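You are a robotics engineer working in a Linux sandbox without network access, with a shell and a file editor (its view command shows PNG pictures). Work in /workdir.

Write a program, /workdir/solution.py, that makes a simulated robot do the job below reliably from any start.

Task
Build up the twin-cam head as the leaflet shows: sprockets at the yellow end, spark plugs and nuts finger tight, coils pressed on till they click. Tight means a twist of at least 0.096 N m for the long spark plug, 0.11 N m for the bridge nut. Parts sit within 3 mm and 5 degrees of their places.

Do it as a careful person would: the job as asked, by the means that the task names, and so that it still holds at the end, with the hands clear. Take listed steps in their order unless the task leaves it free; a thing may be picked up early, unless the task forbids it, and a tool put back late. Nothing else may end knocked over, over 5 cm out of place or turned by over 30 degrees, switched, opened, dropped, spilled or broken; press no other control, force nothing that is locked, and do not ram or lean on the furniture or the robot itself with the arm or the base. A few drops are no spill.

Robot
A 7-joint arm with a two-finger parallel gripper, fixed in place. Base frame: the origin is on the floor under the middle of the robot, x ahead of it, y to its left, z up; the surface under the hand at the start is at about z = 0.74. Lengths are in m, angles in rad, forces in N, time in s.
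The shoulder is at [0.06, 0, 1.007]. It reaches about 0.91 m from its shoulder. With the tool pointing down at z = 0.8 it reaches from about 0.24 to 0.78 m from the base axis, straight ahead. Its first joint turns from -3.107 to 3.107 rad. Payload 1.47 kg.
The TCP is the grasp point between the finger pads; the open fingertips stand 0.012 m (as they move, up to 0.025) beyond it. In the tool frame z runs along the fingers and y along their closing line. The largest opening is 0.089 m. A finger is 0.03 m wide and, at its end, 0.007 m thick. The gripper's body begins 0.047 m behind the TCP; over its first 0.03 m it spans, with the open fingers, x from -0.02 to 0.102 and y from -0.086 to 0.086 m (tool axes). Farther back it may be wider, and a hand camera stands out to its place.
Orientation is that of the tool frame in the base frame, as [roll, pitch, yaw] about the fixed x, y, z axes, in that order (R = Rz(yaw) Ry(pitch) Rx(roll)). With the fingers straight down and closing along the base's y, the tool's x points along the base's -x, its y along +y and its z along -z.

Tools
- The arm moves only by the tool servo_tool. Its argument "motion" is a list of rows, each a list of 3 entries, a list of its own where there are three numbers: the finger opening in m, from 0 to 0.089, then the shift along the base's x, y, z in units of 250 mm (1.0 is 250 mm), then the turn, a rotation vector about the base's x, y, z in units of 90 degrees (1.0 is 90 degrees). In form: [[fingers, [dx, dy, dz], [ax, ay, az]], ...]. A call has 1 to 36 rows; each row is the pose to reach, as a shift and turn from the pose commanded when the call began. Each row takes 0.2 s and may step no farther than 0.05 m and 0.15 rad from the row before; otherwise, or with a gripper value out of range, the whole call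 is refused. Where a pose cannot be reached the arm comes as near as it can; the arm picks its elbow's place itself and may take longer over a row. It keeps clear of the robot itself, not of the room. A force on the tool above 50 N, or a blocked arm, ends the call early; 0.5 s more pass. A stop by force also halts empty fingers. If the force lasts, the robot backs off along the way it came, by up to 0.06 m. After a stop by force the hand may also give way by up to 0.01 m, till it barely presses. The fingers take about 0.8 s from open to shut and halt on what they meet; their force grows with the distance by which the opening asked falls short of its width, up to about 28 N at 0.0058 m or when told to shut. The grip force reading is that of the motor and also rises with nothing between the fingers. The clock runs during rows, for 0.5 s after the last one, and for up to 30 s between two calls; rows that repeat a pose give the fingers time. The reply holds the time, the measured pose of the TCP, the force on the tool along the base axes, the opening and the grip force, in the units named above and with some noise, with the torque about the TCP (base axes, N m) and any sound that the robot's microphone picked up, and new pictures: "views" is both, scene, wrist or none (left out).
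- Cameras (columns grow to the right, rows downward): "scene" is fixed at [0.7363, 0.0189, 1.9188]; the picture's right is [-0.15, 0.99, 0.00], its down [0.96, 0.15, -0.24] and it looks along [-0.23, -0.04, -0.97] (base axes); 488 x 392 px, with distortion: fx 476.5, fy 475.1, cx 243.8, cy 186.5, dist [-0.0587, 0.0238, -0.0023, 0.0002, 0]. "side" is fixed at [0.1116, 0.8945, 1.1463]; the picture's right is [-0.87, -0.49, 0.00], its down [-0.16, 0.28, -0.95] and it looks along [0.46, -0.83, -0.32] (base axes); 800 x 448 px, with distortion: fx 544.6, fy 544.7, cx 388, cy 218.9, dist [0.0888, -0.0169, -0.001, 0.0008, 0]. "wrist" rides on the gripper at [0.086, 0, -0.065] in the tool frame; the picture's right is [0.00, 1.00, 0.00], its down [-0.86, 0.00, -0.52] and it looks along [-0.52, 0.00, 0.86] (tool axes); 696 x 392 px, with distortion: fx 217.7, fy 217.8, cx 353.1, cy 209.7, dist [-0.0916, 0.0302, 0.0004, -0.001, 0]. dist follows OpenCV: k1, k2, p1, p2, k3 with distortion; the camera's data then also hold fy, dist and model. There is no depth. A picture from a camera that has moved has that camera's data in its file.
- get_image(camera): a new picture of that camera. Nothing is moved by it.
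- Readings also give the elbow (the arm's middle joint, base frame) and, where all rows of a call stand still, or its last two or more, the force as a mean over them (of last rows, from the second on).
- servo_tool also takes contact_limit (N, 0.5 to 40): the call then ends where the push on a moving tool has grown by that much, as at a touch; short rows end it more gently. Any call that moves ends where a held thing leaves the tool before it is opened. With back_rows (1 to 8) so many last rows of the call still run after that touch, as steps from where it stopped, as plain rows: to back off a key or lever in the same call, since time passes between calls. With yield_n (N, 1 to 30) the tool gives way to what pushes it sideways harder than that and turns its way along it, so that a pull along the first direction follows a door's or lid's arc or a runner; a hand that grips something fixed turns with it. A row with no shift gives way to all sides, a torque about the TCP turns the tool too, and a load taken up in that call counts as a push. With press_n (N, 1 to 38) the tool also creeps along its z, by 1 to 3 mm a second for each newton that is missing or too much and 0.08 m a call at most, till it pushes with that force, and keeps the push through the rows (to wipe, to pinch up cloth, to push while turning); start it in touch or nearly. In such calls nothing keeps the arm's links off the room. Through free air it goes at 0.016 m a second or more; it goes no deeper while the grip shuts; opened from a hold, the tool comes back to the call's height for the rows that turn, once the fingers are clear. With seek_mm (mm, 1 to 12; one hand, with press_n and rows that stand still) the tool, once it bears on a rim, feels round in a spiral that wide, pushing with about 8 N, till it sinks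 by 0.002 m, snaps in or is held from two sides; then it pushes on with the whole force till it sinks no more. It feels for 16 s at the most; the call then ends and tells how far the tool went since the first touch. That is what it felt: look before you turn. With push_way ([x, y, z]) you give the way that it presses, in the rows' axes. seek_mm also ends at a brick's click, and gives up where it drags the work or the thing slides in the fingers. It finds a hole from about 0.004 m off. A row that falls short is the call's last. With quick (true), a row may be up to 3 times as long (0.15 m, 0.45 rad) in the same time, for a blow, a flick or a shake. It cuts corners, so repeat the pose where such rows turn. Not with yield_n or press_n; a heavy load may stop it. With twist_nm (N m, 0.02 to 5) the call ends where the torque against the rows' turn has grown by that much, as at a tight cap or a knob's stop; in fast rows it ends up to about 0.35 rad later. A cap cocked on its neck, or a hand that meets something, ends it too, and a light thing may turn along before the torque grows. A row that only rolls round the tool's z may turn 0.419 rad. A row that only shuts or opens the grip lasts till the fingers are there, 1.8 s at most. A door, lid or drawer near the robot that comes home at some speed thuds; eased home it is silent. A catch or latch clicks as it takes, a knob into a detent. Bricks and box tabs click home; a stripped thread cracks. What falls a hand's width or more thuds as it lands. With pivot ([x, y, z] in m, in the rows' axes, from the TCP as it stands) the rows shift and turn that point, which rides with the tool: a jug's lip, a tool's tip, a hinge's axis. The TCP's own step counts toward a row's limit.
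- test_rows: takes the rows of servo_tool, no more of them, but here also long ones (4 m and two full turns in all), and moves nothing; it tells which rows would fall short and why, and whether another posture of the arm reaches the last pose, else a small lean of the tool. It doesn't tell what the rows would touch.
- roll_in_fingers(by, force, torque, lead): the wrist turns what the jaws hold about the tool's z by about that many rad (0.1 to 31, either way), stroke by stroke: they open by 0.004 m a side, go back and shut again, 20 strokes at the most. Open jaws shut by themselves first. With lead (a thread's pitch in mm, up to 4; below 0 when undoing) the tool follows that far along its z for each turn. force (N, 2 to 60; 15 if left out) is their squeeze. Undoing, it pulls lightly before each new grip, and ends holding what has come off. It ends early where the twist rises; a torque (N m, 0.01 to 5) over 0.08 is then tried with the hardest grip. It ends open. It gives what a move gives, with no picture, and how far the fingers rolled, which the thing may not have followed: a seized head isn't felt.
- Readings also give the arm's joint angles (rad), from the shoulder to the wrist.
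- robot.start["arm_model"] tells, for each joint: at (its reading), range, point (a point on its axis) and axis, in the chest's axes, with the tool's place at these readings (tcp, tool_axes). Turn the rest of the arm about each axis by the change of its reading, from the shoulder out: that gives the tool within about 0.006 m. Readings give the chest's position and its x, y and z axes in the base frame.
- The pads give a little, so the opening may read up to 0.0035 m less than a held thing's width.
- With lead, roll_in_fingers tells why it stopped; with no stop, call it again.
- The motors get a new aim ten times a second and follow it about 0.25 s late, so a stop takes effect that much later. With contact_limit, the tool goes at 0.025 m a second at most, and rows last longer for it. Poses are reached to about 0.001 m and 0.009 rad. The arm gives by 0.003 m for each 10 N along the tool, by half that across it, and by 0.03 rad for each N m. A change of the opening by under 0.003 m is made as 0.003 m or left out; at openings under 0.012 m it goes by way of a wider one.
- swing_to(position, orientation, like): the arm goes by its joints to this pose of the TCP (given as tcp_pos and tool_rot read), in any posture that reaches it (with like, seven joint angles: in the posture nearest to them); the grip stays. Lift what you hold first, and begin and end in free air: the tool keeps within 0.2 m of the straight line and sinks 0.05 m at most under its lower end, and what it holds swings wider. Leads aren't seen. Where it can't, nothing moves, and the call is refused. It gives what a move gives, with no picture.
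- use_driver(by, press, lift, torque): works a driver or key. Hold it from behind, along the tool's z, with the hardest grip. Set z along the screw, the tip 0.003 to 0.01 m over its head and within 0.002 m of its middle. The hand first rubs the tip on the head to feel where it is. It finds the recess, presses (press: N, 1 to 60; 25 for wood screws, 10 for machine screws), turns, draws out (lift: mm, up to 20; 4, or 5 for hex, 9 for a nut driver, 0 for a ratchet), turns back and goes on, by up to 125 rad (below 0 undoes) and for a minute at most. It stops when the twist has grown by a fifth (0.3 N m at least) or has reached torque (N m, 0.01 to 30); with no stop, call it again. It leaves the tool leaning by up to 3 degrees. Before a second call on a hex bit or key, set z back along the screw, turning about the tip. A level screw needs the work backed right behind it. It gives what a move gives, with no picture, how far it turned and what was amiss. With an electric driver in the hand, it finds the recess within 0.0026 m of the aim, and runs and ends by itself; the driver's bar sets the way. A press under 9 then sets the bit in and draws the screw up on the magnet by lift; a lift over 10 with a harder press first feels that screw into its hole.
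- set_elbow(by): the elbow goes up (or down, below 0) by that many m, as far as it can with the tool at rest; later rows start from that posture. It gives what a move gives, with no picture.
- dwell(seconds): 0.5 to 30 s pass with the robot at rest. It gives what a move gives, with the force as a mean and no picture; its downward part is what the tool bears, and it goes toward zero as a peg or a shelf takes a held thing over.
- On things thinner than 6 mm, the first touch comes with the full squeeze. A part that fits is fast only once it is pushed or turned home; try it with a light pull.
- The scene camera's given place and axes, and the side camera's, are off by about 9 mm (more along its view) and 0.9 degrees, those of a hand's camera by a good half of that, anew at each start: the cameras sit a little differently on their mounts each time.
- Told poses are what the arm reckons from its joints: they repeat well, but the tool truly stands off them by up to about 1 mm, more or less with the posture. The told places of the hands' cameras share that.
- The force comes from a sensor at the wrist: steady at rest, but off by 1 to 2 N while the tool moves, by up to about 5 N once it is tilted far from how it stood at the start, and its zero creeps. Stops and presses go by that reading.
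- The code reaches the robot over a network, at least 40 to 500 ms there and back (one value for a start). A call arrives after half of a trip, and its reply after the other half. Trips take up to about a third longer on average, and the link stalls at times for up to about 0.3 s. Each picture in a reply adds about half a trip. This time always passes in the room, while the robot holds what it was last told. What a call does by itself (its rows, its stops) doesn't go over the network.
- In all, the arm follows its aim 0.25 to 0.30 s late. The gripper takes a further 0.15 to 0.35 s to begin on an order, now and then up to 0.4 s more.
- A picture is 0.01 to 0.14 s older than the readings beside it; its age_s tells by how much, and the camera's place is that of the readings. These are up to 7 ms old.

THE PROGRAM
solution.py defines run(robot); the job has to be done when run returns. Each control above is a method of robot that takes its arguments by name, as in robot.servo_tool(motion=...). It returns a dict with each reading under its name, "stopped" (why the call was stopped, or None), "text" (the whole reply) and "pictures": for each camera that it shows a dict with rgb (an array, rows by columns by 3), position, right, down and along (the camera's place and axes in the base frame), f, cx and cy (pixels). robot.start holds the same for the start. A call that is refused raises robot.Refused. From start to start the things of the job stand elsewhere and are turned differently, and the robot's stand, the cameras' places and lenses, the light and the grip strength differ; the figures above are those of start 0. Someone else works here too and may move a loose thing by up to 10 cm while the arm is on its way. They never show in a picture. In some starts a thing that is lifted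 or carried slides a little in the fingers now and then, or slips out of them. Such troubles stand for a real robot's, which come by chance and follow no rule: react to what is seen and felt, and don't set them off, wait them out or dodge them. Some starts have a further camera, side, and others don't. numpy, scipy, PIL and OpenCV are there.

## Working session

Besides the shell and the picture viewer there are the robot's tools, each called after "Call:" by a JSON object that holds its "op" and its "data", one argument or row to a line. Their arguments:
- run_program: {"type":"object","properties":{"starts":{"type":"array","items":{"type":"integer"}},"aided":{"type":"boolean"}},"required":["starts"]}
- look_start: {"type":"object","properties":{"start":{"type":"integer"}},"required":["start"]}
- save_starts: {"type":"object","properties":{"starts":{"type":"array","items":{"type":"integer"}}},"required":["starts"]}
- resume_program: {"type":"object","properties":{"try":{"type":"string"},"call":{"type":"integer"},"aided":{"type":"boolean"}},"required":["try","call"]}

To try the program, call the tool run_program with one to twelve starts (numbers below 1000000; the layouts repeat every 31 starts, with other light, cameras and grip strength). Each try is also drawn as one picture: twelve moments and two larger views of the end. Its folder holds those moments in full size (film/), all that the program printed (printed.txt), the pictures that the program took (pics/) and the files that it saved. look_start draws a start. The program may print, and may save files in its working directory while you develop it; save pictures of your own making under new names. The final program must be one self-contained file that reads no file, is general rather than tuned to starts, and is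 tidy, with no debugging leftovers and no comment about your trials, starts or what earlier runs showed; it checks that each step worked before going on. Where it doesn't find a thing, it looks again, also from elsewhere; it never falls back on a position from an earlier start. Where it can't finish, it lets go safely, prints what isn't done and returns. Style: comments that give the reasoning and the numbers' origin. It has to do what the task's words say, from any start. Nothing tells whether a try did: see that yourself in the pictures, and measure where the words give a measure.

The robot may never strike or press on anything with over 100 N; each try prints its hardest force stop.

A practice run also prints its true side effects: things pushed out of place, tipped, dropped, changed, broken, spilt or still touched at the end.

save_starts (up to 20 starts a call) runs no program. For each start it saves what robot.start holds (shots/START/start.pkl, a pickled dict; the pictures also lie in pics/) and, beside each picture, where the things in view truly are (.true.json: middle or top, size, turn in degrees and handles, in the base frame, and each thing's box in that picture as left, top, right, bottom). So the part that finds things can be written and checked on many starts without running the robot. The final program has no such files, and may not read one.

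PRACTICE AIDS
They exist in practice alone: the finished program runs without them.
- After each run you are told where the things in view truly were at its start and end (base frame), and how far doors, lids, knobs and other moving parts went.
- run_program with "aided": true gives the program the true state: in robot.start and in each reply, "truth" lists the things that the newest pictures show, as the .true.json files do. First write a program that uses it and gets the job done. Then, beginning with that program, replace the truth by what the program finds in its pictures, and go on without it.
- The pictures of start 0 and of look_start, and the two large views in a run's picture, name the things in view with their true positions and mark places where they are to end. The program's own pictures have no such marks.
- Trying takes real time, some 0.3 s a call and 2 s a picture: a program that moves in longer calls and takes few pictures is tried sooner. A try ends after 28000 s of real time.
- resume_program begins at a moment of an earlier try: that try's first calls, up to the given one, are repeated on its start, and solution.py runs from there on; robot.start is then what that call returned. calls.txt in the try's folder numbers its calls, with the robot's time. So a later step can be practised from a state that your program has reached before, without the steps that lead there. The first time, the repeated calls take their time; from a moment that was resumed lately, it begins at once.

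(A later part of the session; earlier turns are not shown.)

```bash
cd /workdir && cat src/d_arm.py src/e_bench.py
```

```text
# ---------------------------------------------------------------- the arm

SHOULDER = np.array([0.06, 0.0, 1.007])
UPPER_ARM, FOREARM = 0.298, 0.351
CAMERA = pose((0.0865, 0, -0.065), Y * -31.1 * DEG) @ turn(Z, np.pi / 2)      # in the tool frame


def outward(T):
    return unit((T[:3, 3] - SHOULDER) * (1, 1, 0))


def bearing(T):
    return np.arctan2(T[1, 3] - SHOULDER[1], T[0, 3] - SHOULDER[0])


def twist(T):
    """About the last joint's angle: 0 with the camera on the side away from the robot."""
    ahead = unit(np.cross(T[:3, 2], np.cross(Z, outward(T))))
    return np.arctan2(-T[:3, 1] @ ahead, T[:3, 0] @ ahead)


def wrist(T):
    """From the shoulder to the wrist joint, which lies 0.247 m behind the TCP and 0.076 m beside its axis."""
    return T[:3, 3] - SHOULDER - 0.247 * T[:3, 2] + 0.076 * unit(np.cross(np.cross(Z, outward(T)), T[:3, 2]))


def overreach(T):
    """1 if the pose is too far out, -1 if the elbow would fold back toward the post behind the robot, else 0."""
    span = wrist(T)
    if norm(span) > UPPER_ARM + FOREARM - 0.011:
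        return 1
    return -int(span @ outward(T) < 0.1 + 0.5 * max(span[2], 0))


def posture(T):
    """Joint angles with the elbow straight above the line from shoulder to wrist (law of cosines)."""
    span, out = wrist(T), outward(T)
    length, slope = norm(span), np.arctan2(span @ out, span[2])
    at_shoulder, at_wrist = (np.arccos(np.clip((a * a + length ** 2 - b * b) / (2 * a * length), -1, 1))
                             for a, b in ((UPPER_ARM, FOREARM), (FOREARM, UPPER_ARM)))
    second, fourth = slope - at_shoulder - 0.177, at_shoulder + at_wrist + 0.4      # both links are cranked
    sixth = np.arctan2(T[:3, 2] @ out, T[2, 2]) % (2 * np.pi) - second - fourth
    return [float(q) for q in (np.arctan2(span[1], span[0]), second, 0, fourth, 0, sixth, twist(T))]


def arm_points(T):
    """Points along the underside of the wrist joint and the forearm, which come low when the hand leans outward."""
    second = posture(T)[1] + 0.177
    elbow = UPPER_ARM * (np.sin(second) * outward(T) + np.cos(second) * Z)
    beside = np.cross(Z, outward(T))
    return np.vstack([SHOULDER + np.linspace(wrist(T), elbow, 8) + offset
                      for offset in (-0.055 * Z, 0.07 * beside - 0.03 * Z, -0.07 * beside - 0.03 * Z)])


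def in_reach(T):
    """The last joint ends at 175 degrees, and a sideways lean uses up some of that."""
    sideways = np.arcsin(abs(T[:3, 2] @ np.cross(Z, outward(T))))
    return overreach(T) == 0 and abs(twist(T)) + sideways < 152 * DEG


def within_reach(T):
    """The pose, drawn in or out no more than the reach asks."""
    for _ in range(60):
        if not overreach(T):
            break
        T = pose(-0.005 * overreach(T) * outward(T)) @ T
    return T


def climb(T, height):
    """Waypoints from T up to a height, as straight as the reach allows."""
    path = [T]
    while path[-1][2, 3] < height - 1e-6:
        path.append(within_reach(raised(path[-1], min(40, (height - path[-1][2, 3]) / MM))))
    return path


def about_base(angle):
    return pose(SHOULDER) @ turn(Z, angle) @ pose(-SHOULDER)


def untwisted(T):
    """The pose with the first and the last joint at 0."""
    return about_base(-bearing(T)) @ T @ turn(Z, -twist(T))


def blend(A, B, share, first_joint):
    """A pose between A and B as the joints pass it, which is never across the last joint's end."""
    return (about_base(first_joint) @ between(untwisted(A), untwisted(B), share)
            @ turn(Z, twist(A) + share * (twist(B) - twist(A))))


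def arc(A, B):
    """Waypoints from A to B, round the base."""
    steps = apart(A, B) / 0.035, abs(twist(B) - twist(A)) / 0.25, norm(spin(untwisted(A), untwisted(B))) / 0.12
    return [blend(A, B, s, bearing(A) + s * (bearing(B) - bearing(A))) for s in np.linspace(0, 1, int(max(steps)) + 2)[1:]]


class Arm:
    """The robot's controls, with poses as matrices. Rows are steps from the measured pose, which takes out sag."""

    def __init__(self, robot):
        self.robot, self.eye = robot, Eye()
        self.opening = OPEN         # as asked for
        self.holding = False
        self.heard = ""
        self.note(robot.start)

    def note(self, reply):
        self.reply, self.gap = reply, reply["finger_gap"]
        self.tool = pose(reply["tcp_pos"], Rotation.from_euler("xyz", reply["tool_rot"]).as_rotvec())
        self.heard += "".join(line for line in reply["text"].splitlines() if line.startswith("heard"))
        if self.holding and self.gap < 0.004:
            self.holding = False
            raise Trouble("it slipped out of the fingers")
        return reply["stopped"]

    def send(self, poses, origin, openings=None, **options):
        openings = openings or [self.opening] * len(poses)
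        rows = [[float(opening), ((T[:3, 3] - origin[:3, 3]) / 0.25).tolist(), (spin(origin, T) / (np.pi / 2)).tolist()]
                for opening, T in zip(openings, poses)]
        self.opening = openings[-1]
        return self.note(self.robot.servo_tool(motion=rows, **options))

    def stay(self, rows=1, **options):
        return self.send([self.tool] * rows, self.tool, **options)

    def rows_along(self, waypoints, speed):
        poses = [self.tool]
        for target in waypoints:
            start = poses[-1]
            count = int(max(apart(start, target) / (0.2 * speed), norm(spin(start, target)) / 0.13)) + 1
            poses += [between(start, target, i / count) for i in range(1, count + 1)]
        return poses

    def move(self, *waypoints, speed=0.2, look=False):
        """Goes through free air; anything that ends it early is trouble. May return a picture from the end."""
        poses = self.rows_along(waypoints, speed) + [waypoints[-1]]
        for i in range(0, len(poses) - 1, 22):
            views = "wrist" if look and i + 23 >= len(poses) else "none"
            stopped = self.send(poses[i + 1:i + 23], poses[i], views=views)
            if stopped:
                raise Trouble(stopped)
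            if "out of reach" in self.reply["text"]:
                raise Short("the arm fell short")
        return self.view() if look else None

    def rise(self, height):
        """Goes up. A wrist that has wandered to a joint's end does not follow rows, and is unwound by a swing."""
        path = climb(self.tool, height)
        if len(path) > 1:
            try:
                self.move(*path[1:])
            except Short:
                self.swing(path[-1])

    def settle(self, target):
        """Goes to the pose and takes out what the arm misses it by."""
        for _ in range(3):
            if apart(self.tool, target) < 0.0003 and norm(spin(self.tool, target)) < 0.004:
                break
            self.move(target, speed=0.08)

    def feel(self, *waypoints, force=5):
        """Creeps along the waypoints; tells whether it touched something on the way."""
        poses = self.rows_along(waypoints, 0.025)
        return bool(self.send(poses[:0:-(1 + len(poses) // 36)][::-1], self.tool, contact_limit=force))

    def swing(self, target):
        """Goes by the joints, into the upright elbow posture: a long run of rows lets the elbow wander."""
        try:
            stopped = self.note(self.robot.swing_to(position=target[:3, 3].tolist(), like=posture(target),
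                                                    orientation=Rotation.from_matrix(target[:3, :3]).as_euler("xyz").tolist()))
        except self.robot.Refused:
            return self.move(*arc(self.tool, target))
        if stopped:
            raise Trouble(stopped)

    def open(self, opening):
        self.holding = False
        if abs(opening - self.opening) > 1e-6:
            self.opening = opening
            self.stay()

    def shut(self):
        self.open(0.0)
        self.holding = self.gap > 0.004

    def view(self):
        return View(self.reply["pictures"]["wrist"], self.tool, self.gap, self.eye)

    def look(self):
        self.stay(views="wrist")
        return self.view()


# ---------------------------------------------------------------- the bench: what lies where, and how to get there

def aimed(point, direction, range_, roll):
    """The tool pose whose camera looks at the point from the given direction."""
    camera = pose(point + range_ * direction)
    right = unit(np.cross(outward(camera), direction))
    camera[:3, :3] = np.c_[right, np.cross(-direction, right), -direction]
    return camera @ turn(Z, roll) @ inv(CAMERA)


def widened(cells, radius):
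    size = 2 * round(radius / Plan.CELL) + 1
    return cv2.dilate(cells, cv2.getStructuringElement(cv2.MORPH_ELLIPSE, (size, size)))


class Bench:
    def __init__(self, arm):
        self.arm = arm
        self.table = 0.74           # as told, till the head's deck has been measured
        self.head = None
        self.mounted = []           # things on the head, with poses in the head's frame
        self.things = []            # all others
        self.carried = None         # points on the thing in the hand, in the tool frame
        self.plan = self.mat = None

    def obstacles(self, but=None):
        solids = [solid for thing in self.things if thing is not but for solid in thing.solids]
        if self.head:
            solids += self.head.solids + placed(self.head.pose, [s for thing in self.mounted if thing is not but for s in thing.solids])
        return solids

    def is_clear(self, path, margin):
        points = np.vstack([*hand_points(round(self.arm.gap / MM))] + ([] if self.carried is None else [self.carried]))[::3]
        solids = self.obstacles() + [box((0, 2000), (-2000, 2000), (0, self.table / MM))]
        return all(distance(apply(T, points), solids, margin).min() >= margin for T in path)

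    def travel(self, target):
        """Goes the direct way where that is short and clear, else up, across by the joints, and down."""
        arm = self.arm
        direct = arc(arm.tool, target)
        wandered = abs(arm.reply["joint angles"][4]) > 1.1
        if apart(arm.tool, target) < 0.22 and not wandered and not any(map(overreach, direct)) and self.is_clear(direct, 0.012):
            with suppress(Short):
                return arm.move(*direct)
        # At 0.29 m over the table all but the leaflet is passed; go higher till that is too.
        for height in self.table + np.arange(0.29, 0.46, 0.04):
            up, down = climb(arm.tool, height), climb(target, height)[::-1]
            if self.is_clear(arc(up[-1], down[0]), 0.03):
                break
        arm.rise(height)
        arm.swing(down[0])
        if len(down) > 1:
            arm.move(*down[1:], speed=0.15)

    def relief(self):
        """How high (m over the table) things stand on each cell of the plan."""
        points = skin(self.obstacles(), 0.003)
        tops = np.zeros(self.plan.shape, np.float32)
        np.maximum.at(tops, self.plan.cells(points), points[:, 2] - self.table)
        return tops

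    def route(self, start, goal, tops):
        """The way over the table along which a fall does least harm: over open mat, and onto the head from its nearest side."""
        step = 6
        radius = norm(self.plan.grid - SHOULDER[:2], axis=-1)
        risk = (1 + 100 * widened(tops, 0.025) + 30 * np.maximum(widened(tops, 0.11) - 0.07, 0)
                + 20 * widened(np.float32(~self.mat), 0.06) + 10 * ((radius < 0.3) | (radius > 0.68)))[::step, ::step]
        index = np.arange(risk.size).reshape(risk.shape)
        pairs = [(index[1:], index[:-1], 1), (index[:, 1:], index[:, :-1], 1),
                 (index[1:, 1:], index[:-1, :-1], 2 ** 0.5), (index[1:, :-1], index[:-1, 1:], 2 ** 0.5)]
        a, b, length = np.hstack([np.broadcast_arrays(a.ravel(), b.ravel(), length) for a, b, length in pairs])
        a, b = a.astype(int), b.astype(int)
        graph = sparse.csr_matrix((length * (risk.flat[a] + risk.flat[b]), (a, b)), (risk.size, risk.size))
        first, last = index[tuple(cells // step for cells in self.plan.cells(np.array([start, goal])))]
        toward_goal = dijkstra(graph, directed=False, indices=last, return_predecessors=True)[1]
        nodes = [first]
        while nodes[-1] != last:
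            nodes.append(toward_goal[nodes[-1]])
        corners = ndimage.gaussian_filter1d(self.plan.grid[::step, ::step].reshape(-1, 2)[nodes], 1.5, axis=0, mode="nearest")
        return np.vstack([start[:2], corners[2:-2], goal[:2]])

    def carry(self, target):
        """Takes the held thing to the pose just over whatever is beneath, so that it has not far to fall if it slips.

        Returns a picture from there."""
        arm, tops = self.arm, self.relief()
        start, centre = arm.tool, self.carried.mean(0)
        corners = self.route(apply(start, centre), apply(target, centre), tops)
        run = np.r_[0, np.cumsum(norm(np.diff(corners, axis=0), axis=1))] + 1e-9 * np.arange(len(corners))
        turning = abs(twist(target) - twist(start)) + norm(spin(*map(untwisted, (start, target))))
        shares = np.linspace(0, 1, int(max(run[-1] / 0.028, turning / 0.1)) + 2)
        tops, points = widened(tops, 0.012), np.vstack([*hand_points(round(arm.gap / MM)), self.carried])
        path, heights = [], []
        for share in shares:
            x, y = (np.interp(share * run[-1], run, corners[:, k]) for k in (0, 1))
            T = blend(start, target, share, np.arctan2(y - SHOULDER[1], x - SHOULDER[0]))
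            T[:3, 3] += (x, y, self.table) - apply(T, centre)
            at = apply(T, points)
            path.append(T)
            heights.append(np.max(tops[self.plan.cells(at)] + self.table - at[:, 2]) + T[2, 3] + 0.014)
        heights[0], heights[-1] = max(heights[0], start[2, 3]), max(heights[-1], target[2, 3])
        # The arm cuts corners, so each rise is kept for a step longer and left by a slope.
        reach = np.abs(shares[:, None] - shares) * (len(shares) - 1)
        heights = np.max(heights - 0.045 * np.maximum(reach - 1, 0), axis=1)
        path = [within_reach(raised(T, (height - T[2, 3]) / MM)) for T, height in zip(path, heights)]
        with suppress(Short):
            arm.move(*climb(start, heights[0]), speed=0.15)
            return arm.move(*path, target, look=True)
        self.travel(target)
        return arm.look()

    def look_at(self, point, wanted=Z, range_=0.19):
        """A picture of the point, from as near the wanted direction as there is reach, room and a free line of sight."""
        self.arm.open(OPEN)
        directions = [Z] + [np.array([np.sin(t) * np.cos(a), np.sin(t) * np.sin(a), np.cos(t)])
                            for t in np.array([14, 28, 42]) * DEG for a in np.arange(12) * 30 * DEG]
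        options = sorted(product(directions, (1, 1.25, 1.5, 1.9), (0, 1, -1)),
                         key=lambda o: norm(o[0] - unit(wanted)) + 0.7 * o[1] + 0.1 * abs(o[2]))
        for direction, farther, roll in options:
            T = aimed(point, direction, range_ * farther, roll)
            sight = point + direction * np.arange(0.045, range_, 0.01)[:, None]
            if in_reach(T) and distance(sight, self.obstacles()).min() > 0.006 and self.is_clear([T], 0.025):
                self.travel(T)
                return self.arm.look()
        raise Trouble("there is no place to look from")

    def sweep(self, offset=0):
        """Pictures of the whole table, from two arcs round the robot; the hand stays above the leaflet's top."""
        self.arm.open(OPEN)
        side = 1 if self.arm.tool[1, 3] > 0 else -1
        views = []
        for radius, lean, bearings in ((0.58, 0, (56, 28, 0, -28, -56)), (0.48, 14, (-60, -30, 0, 30, 60))):
            for angle in (side * np.array(bearings) + offset) * DEG:
                out = np.array([np.cos(angle), np.sin(angle), 0])
                camera = (SHOULDER + radius * out) * (1, 1, 0) + (self.table + 0.41) * Z
                self.travel(aimed(camera, unit(Z + np.tan(lean * DEG) * out), 0, 0))
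                views.append(self.arm.look())
        return views

    def lay_out(self, views):
        """The plan of the table, and the mat in it: the convex hull of the largest green area."""
        self.plan = Plan(views, self.table, (0.05, -0.9), (1.15, 0.9))
        green = cv2.morphologyEx((self.plan.layer("green", 0) > 0.6).astype(np.uint8), cv2.MORPH_OPEN, np.ones((5, 5), np.uint8))
        outlines = cv2.findContours(green, cv2.RETR_EXTERNAL, cv2.CHAIN_APPROX_SIMPLE)[0]
        if not outlines:
            raise Trouble("the table is not in sight")
        self.mat = cv2.fillConvexPoly(0 * green, cv2.convexHull(max(outlines, key=cv2.contourArea)), 1) > 0

    def find_head(self, views):
        """The head's pose from the one picture that shows it best: that does not need the pictures to agree."""
        matches = [match for view in views
                   for match in Plan([view], self.table, view.camera[:2, 3] - 0.3, view.camera[:2, 3] + 0.3).match(HEAD, most=1)]
        if not matches:
            raise Trouble("the head is not in sight")
        return max(matches, key=lambda match: match[0])[1]

    def calibrate(self, far_views):
        """Learns how the camera sits by turning the hand over the head, whose bores make a fine target."""
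        arm, T = self.arm, self.find_head(far_views)
        self.head = Thing(HEAD, T)
        views = []
        for angle in np.array([135, 45, -45, -135]) * DEG:
            self.travel(pose(T[:3, 3] + 0.13 * Z, Z * (bearing(T) + angle)) @ DOWN)
            views.append(arm.look())
        # The mount is off by up to a centimetre, too much for edges: first make each picture's own match agree.
        bores = np.c_[BORES, np.zeros(8)] * MM
        seen = [(view, view.project(apply(found @ turn(Z, np.pi * (found[:3, 0] @ T[:3, 0] < 0)), bores))) for view in views
                for _, found in Plan([view], self.table, T[:2, 3] - 0.16, T[:2, 3] + 0.16).match(HEAD, most=1)]

        def moved(x):
            return nudged(T, np.r_[x[6:8], 0, 0, 0, x[8]])

        x = least_squares(lambda x: np.concatenate([x / np.repeat([0.004, 0.008, 0.03], 3)] + [
            (view.project(apply(moved(x), bores), nudged(view.told, x[:6])) - uv).ravel() / 3 for view, uv in seen]),
            np.zeros(9), loss="soft_l1", x_scale=0.01).x
        arm.eye.error = x[:6]
        T, _ = fit(HEAD, moved(x), views, start=5, calibrate=True)
        # With upright fingers a high camera looks just like a low deck; pictures with a leaning hand tell them apart.
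        for roll in (-1.6, 0, 1.6):
            self.travel(aimed(T[:3, 3], Z, 0.22, roll))
            views.append(arm.look())
        views += [view for view in far_views if norm((view.camera[:3, 3] - T[:3, 3])[:2]) < 0.3]
        arm.eye.doubt = 0.004
        T, share = fit(HEAD, T, views, loose=(5, 5, 10, 0, 0, 3), start=4, calibrate=True)
        self.table = T[2, 3] - DECK * MM
        if share < 0.5:
            raise Trouble("the camera could not be calibrated")
        self.head.pose = self.yellow_end_first(T, far_views)

    def yellow_end_first(self, T, views):
        """The head's pattern is the same both ways round; the yellow patch on one corner's sides decides."""
        faces = [(np.array([(103, y, z) for y in range(-78, -60, 4) for z in range(-40, -14, 4)]) * MM, X),
                 (np.array([(x, -83, z) for x in range(80, 100, 4) for z in range(-40, -14, 4)]) * MM, -Y)]

        def yellow(T):
            return max([0] + [view.colour("brass", view.project(apply(T, points))[None]).mean()
                              for view in views for points, normal in faces
                              if unit(apply(inv(T), view.camera[:3, 3]) - points[0]) @ normal > 0.2])

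        ends = [T, T @ turn(Z, np.pi)]
        for end in ends + [None]:
            first, second = sorted(ends, key=yellow, reverse=True)
            if yellow(first) > yellow(second) + 0.3:
                return first
            if end is not None:
                views = views + [self.look_at(apply(end, np.array([0.11, -0.09, -0.02])), end[:3, :3] @ (1, -1, 1.5), 0.25)]
        raise Trouble("the yellow end is not in sight")

    def left(self, kind):
        return kind.count - sum(thing.part is kind.part for thing in self.mounted)

    def take_stock(self, views):
        """Finds every loose thing in the pictures, large ones first, so that their details are not taken for small ones."""
        self.lay_out(views)
        plan, self.things = self.plan, []
        free = self.mat & ~plan.under(self.head.solids, 0.004)
        for kind in (LEAFLET, TRAY, CRADLE, RACK):
            taken = plan.under([solid for thing in self.things for solid in thing.solids], 0)
            self.things += [Thing(kind, T) for _, T in plan.match(kind, free & ~taken)[:1]]
        free &= ~plan.under([s for thing in self.things if thing.kind is LEAFLET for s in thing.solids], 0)
        for kinds in ((INLET,), (EXHAUST,), (BRIDGE,), (COIL, STANDING_COIL), (PLUG,), (TAPPET,), (NUT,)):
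            matches = []
            for kind in kinds if self.left(kinds[0]) else ():
                for score, T in plan.match(kind, free):
                    nearest = sorted(views, key=lambda view: apart(view.camera, T))[:4]
                    T, share = fit(kind, T, nearest, axes=Thing(kind, T).level, obstacles=self.obstacles())
                    if kind.part is COIL:
                        T, score = turned_to_connector(T, nearest), score + share
                    matches.append((score, Thing(kind, T)))
            chosen = []
            for _, thing in sorted(matches, key=lambda match: -match[0]):
                core = skin(thing.solids[:1], 0.01)
                if len(chosen) < self.left(thing.kind) and all(distance(core, other.solids).min() > -0.003 for other in chosen):
                    chosen.append(thing)
                    free &= ~plan.under(thing.solids, 0.004)
            self.things += chosen
```

```bash
cd /workdir && cat src/f_grips.py src/g_job.py
```

```text
# ---------------------------------------------------------------- grips and seats

@dataclass
class Grip:
    tool: np.ndarray        # in the thing's frame
    width: float            # mm between the pads
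    spare: float            # mm by which the fingers stand wider on their way down
    cost: float
    mounts: bool            # fit to mount the thing with; the others only serve to turn it or lay it handier


def grips_for(thing):
    """The ways to hold a thing. Leaning the hand reaches farther or clears a neighbour, and so costs a little."""
    level = inv(thing.pose) @ thing.level
    right_way_up = level[2, 2] > 0.9

    def family(point, width, yaws, pitches=(0,), rolls=(0,), depth=0, off=0, spare=10, cost=0.0, mounts=False, frame=level):
        """The fingertips' middle comes to the point, then goes on by depth, and by off toward the camera's side."""
        return [Grip(frame @ shift(*point) @ turn(Z, yaw * DEG) @ DOWN @ turn(X, roll * DEG) @ shift(z=depth)
                     @ turn(Y, pitch * DEG) @ shift(x=off, z=-TIP), width, spare,
                     cost + abs(pitch - pitches[0]) / 30 + abs(roll) / 20, mounts)
                for yaw, pitch, roll in product(yaws, pitches, rolls)]

    part, ends, leans = thing.part, (0, 180), (0, 15, -15, 30, -30)
    if part is TAPPET and thing.stands:     # 12 mm of it stay above the deck
        return (family((0, 0, 3), 28, ROUND, mounts=right_way_up) + family((0, 0, 1), 28, ROUND, leans + (45,))
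                + family((0, 0, 6), 28, ROUND, spare=6, cost=3))
    if part is TAPPET:
        return family((0, 0, 0), 28, ends, leans + (45,), leans, depth=4)
    if part is NUT and thing.stands:        # by its flats; to turn it over, near the fingers' corner that ends lowest
        flats = range(0, 360, 60)
        return (family((0, 0, -1), 13, flats, mounts=right_way_up) + family((0, 0, -1), 14, ROUND, cost=2, mounts=right_way_up)
                + family((0, 0, -3), 13 if right_way_up else 16, ROUND, (0, 15, 30, 45), off=10, cost=0.5)
                + family((0, 0, -3), 13 if right_way_up else 16, ROUND, (-15, -30), off=-10, cost=1))
    if part is NUT:
        return [grip for off, pitches in ((10, (0, 15, 30)), (-10, (0, -15)), (0, (0,)))
                for grip in family((0, 0, -4), 16, ends, pitches, (0, 10, -10), off=off)]
    if part is PLUG and thing.stands:       # by the ceramic
        return (family((0, 0, 1), 11, ROUND, spare=12, mounts=True)
                + family((0, 0, 6), 11, ROUND, leans[1:], spare=12, cost=2, mounts=True))
    if part is BRIDGE:
        on_side = abs(level[2, 2]) < 0.5
        middle, width = (1.5 * level[2, 1], 25) if on_side else (0, 18)
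        return ([grip for x in (0, -20, 20) for grip in
                 family((x, middle, -1), width, ends, (0, 15, -15, 30), cost=abs(x) / 30, mounts=right_way_up)]
                + [grip for x in (0, -25, 25, -45, 45) for grip in
                   family((x, middle, 1), width, ends, leans, (0, 8, -8, 15, -15), cost=abs(x) / 30)])
    if part in (INLET, EXHAUST):
        # By the shaft between the middle lobes, where the fingers just fit as long as they stand square to it.
        # To lean along the shaft they take it across the lobes at its centre of mass, which lies toward the sprocket.
        return (family((0, 0, 0), 18.4, ends, rolls=range(-30, 31, 10), depth=8, spare=34, mounts=True)
                + family((40 if part is INLET else 22, 3.5, 0), 37, ends, leans + (38, -38, 45, -45), (0, 12, -12),
                         depth=8, spare=20, cost=0.7, frame=pose()))
    if thing.stands:                        # a coil: by the flats of its head
        return family((0, 0, 29), 32, ends, leans, spare=12, mounts=True)
    # A lying coil or plug is taken with the hand leaning over its top end, so that it leans as much once the thing stands.
    width, places, depth, middle = (21.5, (-20, -14, -27), -1, 5) if part is COIL else (11, (6, 10), -6, 12)
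    return ([grip for x in places for grip in family((x, 0, 0), width, (180,), (46, 38, 54), leans, depth=depth, spare=12,
                                                     cost=abs(x - places[0]) / 20, mounts=True)]
            + [grip for x in (0, 12, -15, -30)[:4 if part is COIL else 2] for grip in
               family((middle + x, 0, 0), width, ends, leans + (45,), leans, depth=4, spare=12, cost=abs(x) / 30)])


@dataclass(eq=False)
class Seat:
    """A place on the head. turns are the yaws that are as good as any other; entry is how far (mm) the thing
    sinks from the first touch it can make; release is by how many mm the fingers open to leave it."""
    part: Kind
    pose: np.ndarray
    turns: tuple
    entry: float
    release: float


# Heights over the deck follow from the sizes: the plug as it stands on its thread, the nut on the stud's tip,
# the coil as it hangs loose on the plug.
SEATS = ([Seat(PLUG, shift(*at, 33), ROUND, 38, 8) for at in WELLS]
         + [Seat(TAPPET, shift(*at, -1), ROUND, 14, 7) for at in BORES]
         + [Seat(INLET, shift(0, -45, 27), (0,), 14, 8), Seat(EXHAUST, shift(0, 45, 27), (0,), 14, 8)]
         + [Seat(BRIDGE, shift(x, 0, 38.5) @ turn(Z, np.pi / 2), (0, 180), 33, 6) for x in both(92)]
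         + [Seat(NUT, shift(*at, 63.2), ROUND, 3, 8) for at in STUDS]
         + [Seat(COIL, shift(*at, 74.5) @ turn(Z, -np.pi / 2), ROUND, 42, 12) for at in WELLS])


class Planner(Bench):
    """Chooses grips and places for which there is reach and room."""

    def room(self, tool, gap, solids, back=0):
        """The hand's least distance from the solids, at the pose and back along its axis, and how crowded it is."""
        points = np.vstack([apply(tool, np.vstack(hand_points(round(gap)))), arm_points(tool)])
        if points[:, 2].min() < self.table + 0.001:
            return -1, 0
        points = np.vstack([points - tool[:3, 2] * mm * MM for mm in np.linspace(0, back, 1 + back // 20)])
        gaps = distance(points[points[:, 2] < self.table + 0.3], solids, 0.012)
        return gaps.min(), np.sqrt(np.sum((1 - gaps / 0.012) ** 4)) / 4

    def ranked(self, options, solids, least, back=0):
        """Of (cost, tool pose, gap in mm, anything), the last items of those in reach that leave room: the handiest first."""
        queue = [(cost + 0.15 * abs(twist(tool)), i, False) for i, (cost, tool, _, _) in enumerate(options)
                 if in_reach(tool) and in_reach(raised(tool, 40)) and in_reach(tool @ shift(z=-60))]
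        heapq.heapify(queue)
        while queue:
            cost, i, is_checked = heapq.heappop(queue)
            if is_checked:
                yield options[i][3]
                continue
            gap, crowding = self.room(*options[i][1:3], solids, back)
            if gap >= least * MM:
                heapq.heappush(queue, (cost + crowding, i, True))

    def picks(self, thing, grips, least=1.0):
        options = [(grip.cost, thing.pose @ grip.tool, grip.width + grip.spare, grip) for grip in grips]
        return self.ranked(options, self.obstacles(thing) + thing.solids, least, back=60)

    def way_onto(self, seat, grip):
        """The best of the seat's equal poses for a thing held in this grip, in the head's frame."""
        poses = [seat.pose @ turn(Z, angle * DEG) for angle in seat.turns]
        options = [(0.1 * norm(spin(T, seat.pose)), self.head.pose @ T @ grip.tool, grip.width + seat.release, T) for T in poses]
        options = [option for option in options if in_reach(raised(option[1], seat.entry + 12))]
        return next(self.ranked(options, self.obstacles(), -2.5, back=40), None)

    def mounting_grip(self, thing, seat):
        grips = [grip for grip in grips_for(thing) if grip.mounts]
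        return next((grip for grip in self.picks(thing, grips) if self.way_onto(seat, grip) is not None), None)

    def righting(self, thing, grip, up=Z):
        """How to hold the thing for setting it down: its pose over the table, and the angle still missing to upright.

        It is turned about the closing line (a bridge or camshaft about its length) as far as the hand can lean before
        it meets the table. What is left within about 35 degrees of a rest falls the remaining way by itself."""
        part = thing.part
        T = inv(thing.level) @ thing.pose
        hinge = X if part in (INLET, EXHAUST, BRIDGE) else T[:3, :3] @ grip.tool[:3, 1]
        slope = turn(Y, -6 * DEG * (part in (INLET, EXHAUST)))      # it rests on the sprocket and the far journal
        angles = np.arange(-100, 101, 4) * DEG if part not in (PLUG, COIL) else np.zeros(1)
        ups = Rotation.from_rotvec(np.outer(angles, hinge)).as_matrix() @ T[:3, :3]
        missing = np.arccos(np.clip(ups[:, 2] @ up, -1, 1)) * (len(angles) > 1)
        ups = slope[2, :3] @ ups
        hand = apply(grip.tool, np.vstack(hand_points(round(grip.width + grip.spare))))
        lowest = (ups @ part.hull.T).min(1)
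        falls = np.maximum(lowest - (ups @ hand.T).min(1) + 0.0015, 0)
        feasible = (falls < (0.035 if part is BRIDGE else 0.003)) & (ups @ grip.tool[:3, 2] < -0.48)
        if not feasible.any():
            return None, np.pi
        best = np.argmin(np.where(feasible, missing, 9))
        return raised(slope @ turn(hinge, angles[best]) @ T, (falls[best] - lowest[best]) / MM), missing[best]

    def way_aside(self, thing, grip, seat=None, up=Z):
        """Where to put a thing down: on open mat, clear of all else, and if upright so that it can be taken to the seat."""
        held, missing = self.righting(thing, grip, up)
        if held is None:
            return None
        solids = self.obstacles(thing)
        taken = (widened(np.uint8(~self.mat), 0.02) > 0) | self.plan.under(solids, 0)
        free = cv2.distanceTransform(np.uint8(~taken), cv2.DIST_L2, 3) * Plan.CELL
        spots = [pose((SHOULDER * (1, 1, 0)) + self.table * Z, Z * angle * DEG) @ shift(x=radius)
                 for radius in range(340, 701, 30) for angle in range(-66, 67, 3)]
        spots.sort(key=lambda T: apart(T, thing.pose) + 2 * abs(apart(T, pose(SHOULDER)) - 0.58))
        facing = heading(held @ grip.tool @ DOWN)
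        goals = [spot @ turn(Z, yaw * DEG - facing) @ held for spot in spots for yaw in (0, 45, -45, 90, -90, 135, -135)]
        margins = [free[self.plan.cells(apply(goal, thing.part.hull))].min() for goal in goals]
        for least in (0.06, 0.035, 0.018)[int(missing < 0.1):]:       # what falls over needs more room
            for goal, margin in zip(goals, margins):
                if (margin > least and any(self.ranked([(0, goal @ grip.tool, grip.width + grip.spare, True)], solids, 8, back=60))
                        and (seat is None or missing > 0.1 or self.mounting_grip(Thing(thing.kind, goal), seat))):
                    return goal
        return None

    def moving_grip(self, thing, seat, up=Z):
        """A grip to turn the thing upright with or to lay it handier, and the place for that."""
        grips = [replace(grip, cost=grip.cost + self.righting(thing, grip, up)[1] / (10 * DEG)) for grip in grips_for(thing)]
        for _, grip in zip(range(4), self.picks(thing, grips)):
            goal = self.way_aside(thing, grip, seat, up)
            if goal is not None:
                return grip, goal
        raise Trouble(f"there is no way to take the {thing.kind.name}")


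# ---------------------------------------------------------------- the job

class Builder(Planner):
    def __init__(self, arm):
        super().__init__(arm)
        self.held = self.grip = None

    def look_closely(self, thing):
        """Finds the thing anew, as somebody may have moved it, and returns the close pictures."""
        kind, point = thing.kind, thing.pose[:3, 3]
        views = [self.look_at(point, range_=0.22 if kind in (INLET, EXHAUST) else 0.18)]
        lift = (thing.pose[2, 3] - self.table) / MM - kind.rest
        plan = Plan(views, self.table, point[:2] - 0.2, point[:2] + 0.2)
        near = norm(plan.grid - point[:2], axis=-1) < 0.02
        if not plan.match(kind, near, round(lift), most=1):
            raise Trouble(f"the {kind.name} is no longer where it was")
        if kind.loose[2] > 1:               # it may lie on something: look from both sides for its height and slope
            views += [self.look_at(point, Z + 0.6 * s * thing.level[:3, 1], 0.2) for s in (-1, 1)]
        self.refit(thing, views, 8)
        return views

    def refit(self, thing, views, start):
        T, share = fit(thing.kind, thing.pose, views, axes=thing.level, obstacles=self.obstacles(thing), start=start)
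        if share < 0.35:
            raise Trouble(f"the {thing.kind.name} does not look as expected")
        thing.pose = turned_to_connector(T, views) if thing.part is COIL else T
        if thing.kind is STANDING_COIL:
            for reach in (4, 2):
                thing.pose = fit(thing.kind, thing.pose, views, loose=(3, 3, 3, 1, 1, 10), obstacles=self.obstacles(thing), start=reach)[0]

    def take(self, thing, grip, views):
        arm = self.arm
        self.travel(thing.pose @ grip.tool @ shift(z=-60))
        arm.open((grip.width + grip.spare) * MM)
        if views:
            view = arm.look()
            if fit(thing.kind, thing.pose, [view], axes=thing.level, obstacles=self.obstacles(thing), start=3)[1] < 0.3:
                raise Trouble(f"the {thing.kind.name} has been moved")
            thing.pose = fit(thing.kind, thing.pose, views + [view], axes=thing.level, obstacles=self.obstacles(thing), start=2)[0]
        tool = thing.pose @ grip.tool
        arm.move(tool @ shift(z=-45), speed=0.1)
        if arm.feel(tool):
            raise Trouble(f"the fingers touched something beside the {thing.kind.name}")
        arm.settle(tool)
        arm.shut()
        if not -3 < arm.gap / MM - grip.width < 3:
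            gap = arm.gap / MM
            arm.open((grip.width + grip.spare) * MM)
            raise Trouble(f"the fingers shut to {gap:.0f} mm on the {thing.kind.name}")
        self.things.remove(thing)
        self.hold(thing, grip)

    def hold(self, thing, grip):
        self.held, self.grip = thing, grip
        self.carried = apply(inv(grip.tool), thing.part.hull)

    def let_go(self, by):
        self.arm.open(self.arm.gap + by * MM)
        self.held = self.carried = None

    def back_off(self, by=70):
        self.arm.move(self.arm.tool @ shift(z=-30), climb(self.arm.tool @ shift(z=-30), self.arm.tool[2, 3] + by * MM)[-1], speed=0.12)

    def put_down(self, goal):
        arm, thing, grip = self.arm, self.held, self.grip
        self.carry(raised(goal @ grip.tool, 12))
        arm.feel(raised(goal @ grip.tool, -4), force=4)
        thing.pose = arm.tool @ inv(grip.tool)
        self.let_go(grip.spare)
        self.things.append(thing)
        self.back_off()

    def fetch(self, seat):
        """Ends with a thing for the seat in the hand; one that lies badly is first moved to a handier place."""
        things = [thing for thing in self.things if thing.part is seat.part]
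        if not things:
            raise Trouble(f"no {seat.part.name} is in sight")
        things.sort(key=lambda thing: apart(thing.pose, self.head.pose @ seat.pose))
        thing = next((thing for thing in things if self.mounting_grip(thing, seat)), None)
        if thing is None:
            thing = next((thing for thing in things if any(self.picks(thing, grips_for(thing)))), things[0])
        for _ in range(5):
            views = self.look_closely(thing)
            grip = self.mounting_grip(thing, seat)
            if grip:
                return self.take(thing, grip, views)
            grip, goal = self.moving_grip(thing, seat)
            self.take(thing, grip, views)
            self.put_down(goal)
        raise Trouble(f"the {thing.kind.name} does not come to lie well")

    def check_head(self):
        view = self.look_at(self.head.pose[:3, 3], range_=0.24)
        T, share = fit(HEAD, self.head.pose, [view], loose=(2, 2, 0.3, 0, 0, 1), obstacles=self.obstacles(), start=3)
        return view

    def check_grip(self, view):
        """Things may slide between the pads: along the fingers, across them, and round the closing line."""
        kind, tool = self.held.kind, self.arm.tool
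        T, share = fit(kind, tool @ inv(self.grip.tool), [view], loose=(2, 0.5, 2, 0, 3, 0), axes=tool @ shift(z=TIP - 8), start=5)

    def insert(self, seat):
        """Lowers the held thing onto its seat by touch; where it stops on a rim, the hand feels round for the way in."""
        arm = self.arm
        T = self.way_onto(seat, self.grip)
        self.check_grip(self.carry(raised(self.head.pose @ T @ self.grip.tool, seat.entry + 10)))
        goal = self.head.pose @ T @ self.grip.tool
        arm.move(raised(goal, seat.entry + 6), speed=0.08)
        arm.feel(raised(goal, seat.entry + 3), raised(goal, -5))
        if arm.tool[2, 3] - goal[2, 3] > 0.002:
            arm.stay(2, press_n=8, seek_mm=4, push_way=[0, 0, -1])
            arm.feel(raised(arm.tool, -5 - (arm.tool[2, 3] - goal[2, 3]) / MM))
        height = (arm.tool[2, 3] - goal[2, 3]) / MM
        if height > 2.5:
            arm.move(raised(goal, seat.entry + 20), speed=0.08)
            raise Trouble(f"the {seat.part.name} stops {height:.0f} mm short of its seat")
        return T

    def free_sector(self, centre, gap, offsets):
        """The longest stroke round the centre that meets nothing: the hand's offset from it, and the twists at both ends.

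        Beside a sprocket the fingers' corners pass only if the nut sits off their middle."""
        twists, solids, strokes = np.arange(-152, 153, 4) * DEG, self.obstacles(), []
        for offset in offsets:
            clear = [self.room(centre @ turn(Z, a - twist(centre)) @ shift(x=offset), gap, solids)[0] > -0.0005 for a in twists]
            strokes += [(offset, *ends) for ends in twists[np.flatnonzero(np.diff(np.r_[0, clear, 0])).reshape(-1, 2) - (0, 1)]]
        if not strokes:
            raise Trouble("there is no room to turn the fingers")
        return max(strokes, key=lambda s: s[2] - s[1] - abs(s[1] + s[2]) / 200 - abs(s[0]) / 10)

    def screw(self, torque, expected):
        """Rolls the held plug or nut down its thread (both have a pitch of 1.25 mm) till the twist is reached."""
        arm, gap = self.arm, self.grip.width + 6
        self.held = self.carried = None
        arm.holding = False
        top, rolled = arm.tool.copy(), 0.0

        def at(angle, rolled, offset=0):
            return raised(top, -min(rolled, expected) * 1.25 / (2 * np.pi)) @ turn(Z, angle - twist(top)) @ shift(x=offset)

        sectors = [self.free_sector(at(0, expected), gap, offsets) for offsets in ((0,), (0, 4, -4))]
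        while rolled < 1.5 * expected:
            is_quick = rolled < expected - 2.5
            offset, low, high = sectors[int(is_quick)]
            now = twist(arm.tool)
            first = low + (now - low) % (np.pi / 3)     # the pads meet a nut's flats again
            if high - first < 0.7:
                first = low
            stroke = min(high - first, expected - 1.8 - rolled if is_quick else 9)
            back = [at(a, rolled, offset) for a in np.linspace(now, first, int(abs(now - first) / 0.4) + 2)[1:]]
            poses, openings = [arm.tool] + back + back[-1:], [gap * MM] * (len(back) + 2)
            if is_quick:
                ahead = [at(first + a, rolled + a, offset) for a in np.linspace(0, stroke, int(stroke / 0.4) + 2)]
                stopped = arm.send(poses + ahead + ahead[-1:], arm.tool, openings + [0] * (len(ahead) + 1), quick=True)
                rolled += stroke
            else:
                arm.send(poses, arm.tool, openings, quick=True)
                stopped = arm.note(arm.robot.roll_in_fingers(by=float(stroke if stroke < 2.7 else 12), lead=1.25, torque=torque))
                arm.opening = arm.gap
                rolled += float(arm.reply["fingers rolled"])
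                if stopped and "torque" in stopped:
                    return rolled
        raise Trouble("the thread does not come tight")

    def line_up(self, coil, goal):
        """Turns the loose coil on its plug, by the flats of its head, till the connector points the right way."""
        arm = self.arm
        for _ in range(4):
            views = [self.look_at(apply(coil.pose, 0.03 * Z), goal[:3, :3] @ way, 0.17) for way in ((0.6, 0.5, 1), (0.6, -0.5, 1))]
            self.refit(coil, views, 4)
            off = wrapped(heading(coil.pose) - heading(goal))
            if abs(off) < 2.5 * DEG:
                return
            # The coil does not give way to the pads, so they have to meet its flats squarely.
            tools = [goal @ turn(Z, off) @ grip.tool for grip in grips_for(coil) if grip.cost == 0]
            ends = [raised(tool @ turn(Z, np.clip(wrapped(twist(tool) + off), -2.6, 2.6) - twist(tool)), 0) for tool in tools]
            tool, end = min(((tool, end) for tool, end in zip(tools, ends) if in_reach(tool)),
                            key=lambda pair: max(abs(twist(pair[0])), abs(twist(pair[1]))))
            self.travel(raised(tool, 45))
            arm.open(0.046)
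            if arm.feel(tool):
                raise Trouble("the fingers touched the coil's top")
            arm.shut()
            arm.move(*arc(arm.tool, end))
            arm.settle(end)
            coil.pose = arm.tool @ inv(tool) @ goal @ turn(Z, off)
            self.let_go(14)
            self.back_off()
        raise Trouble("the coil does not line up")

    def press_on(self, coil, **options):
        """Presses the coil home with the shut fingertips, no harder than it takes: pads on its sides would slide."""
        arm = self.arm
        top = pose(apply(coil.pose, (47 + TIP) * MM * Z), Z * bearing(coil.pose)) @ DOWN
        self.travel(raised(top, 30))
        arm.open(0.0)
        arm.feel(raised(top, -6))
        arm.heard = ""
        for force in (15, 23, 31, 38):
            arm.stay(6, press_n=force, **options)
            if "snap" in arm.heard:
                break
        self.back_off()

    def mount(self, seat):
        self.fetch(seat)
        T = self.insert(seat)
        part = seat.part
        if part is PLUG:
            self.screw(0.15, 24.8)
            T = raised(T, -5)
        elif part is NUT:
            self.screw(0.17, 37.5)
            T = raised(T, -7.5)
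        else:
            self.let_go(seat.release)
        self.back_off()
        if part is COIL:
            coil = Thing(STANDING_COIL, self.head.pose @ T)
            self.things.append(coil)
            self.line_up(coil, self.head.pose @ seat.pose)
            self.press_on(coil, **(dict(yield_n=3) if seat is SEATS[-1] else {}))
            self.things.remove(coil)
            T, part = raised(seat.pose, -1), STANDING_COIL
        self.mounted.append(Thing(part, T))
        view = self.check_head()
        fit(part, self.head.pose @ T, [view], loose=(1, 1, 1, 0, 0, 5 * (part is STANDING_COIL)), obstacles=self.obstacles(self.mounted[-1]), start=4)

    def recover(self):
        if self.held and self.arm.holding:
            self.put_down(self.way_aside(self.held, self.grip))
        self.held = self.carried = None
        self.arm.rise(self.table + 0.29)
        self.take_stock(self.sweep())

    def survey(self):
        views = self.sweep()
        self.calibrate(views)
        self.take_stock(views)


def run(robot):
    builder = Builder(Arm(robot))
    builder.survey()
    for seat in SEATS:
        for attempt in range(3):
            try:
                builder.mount(seat)
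                break
            except Trouble as trouble:
                print(f"{seat.part.name}: {trouble}")
                builder.recover()
        else:
            return
```

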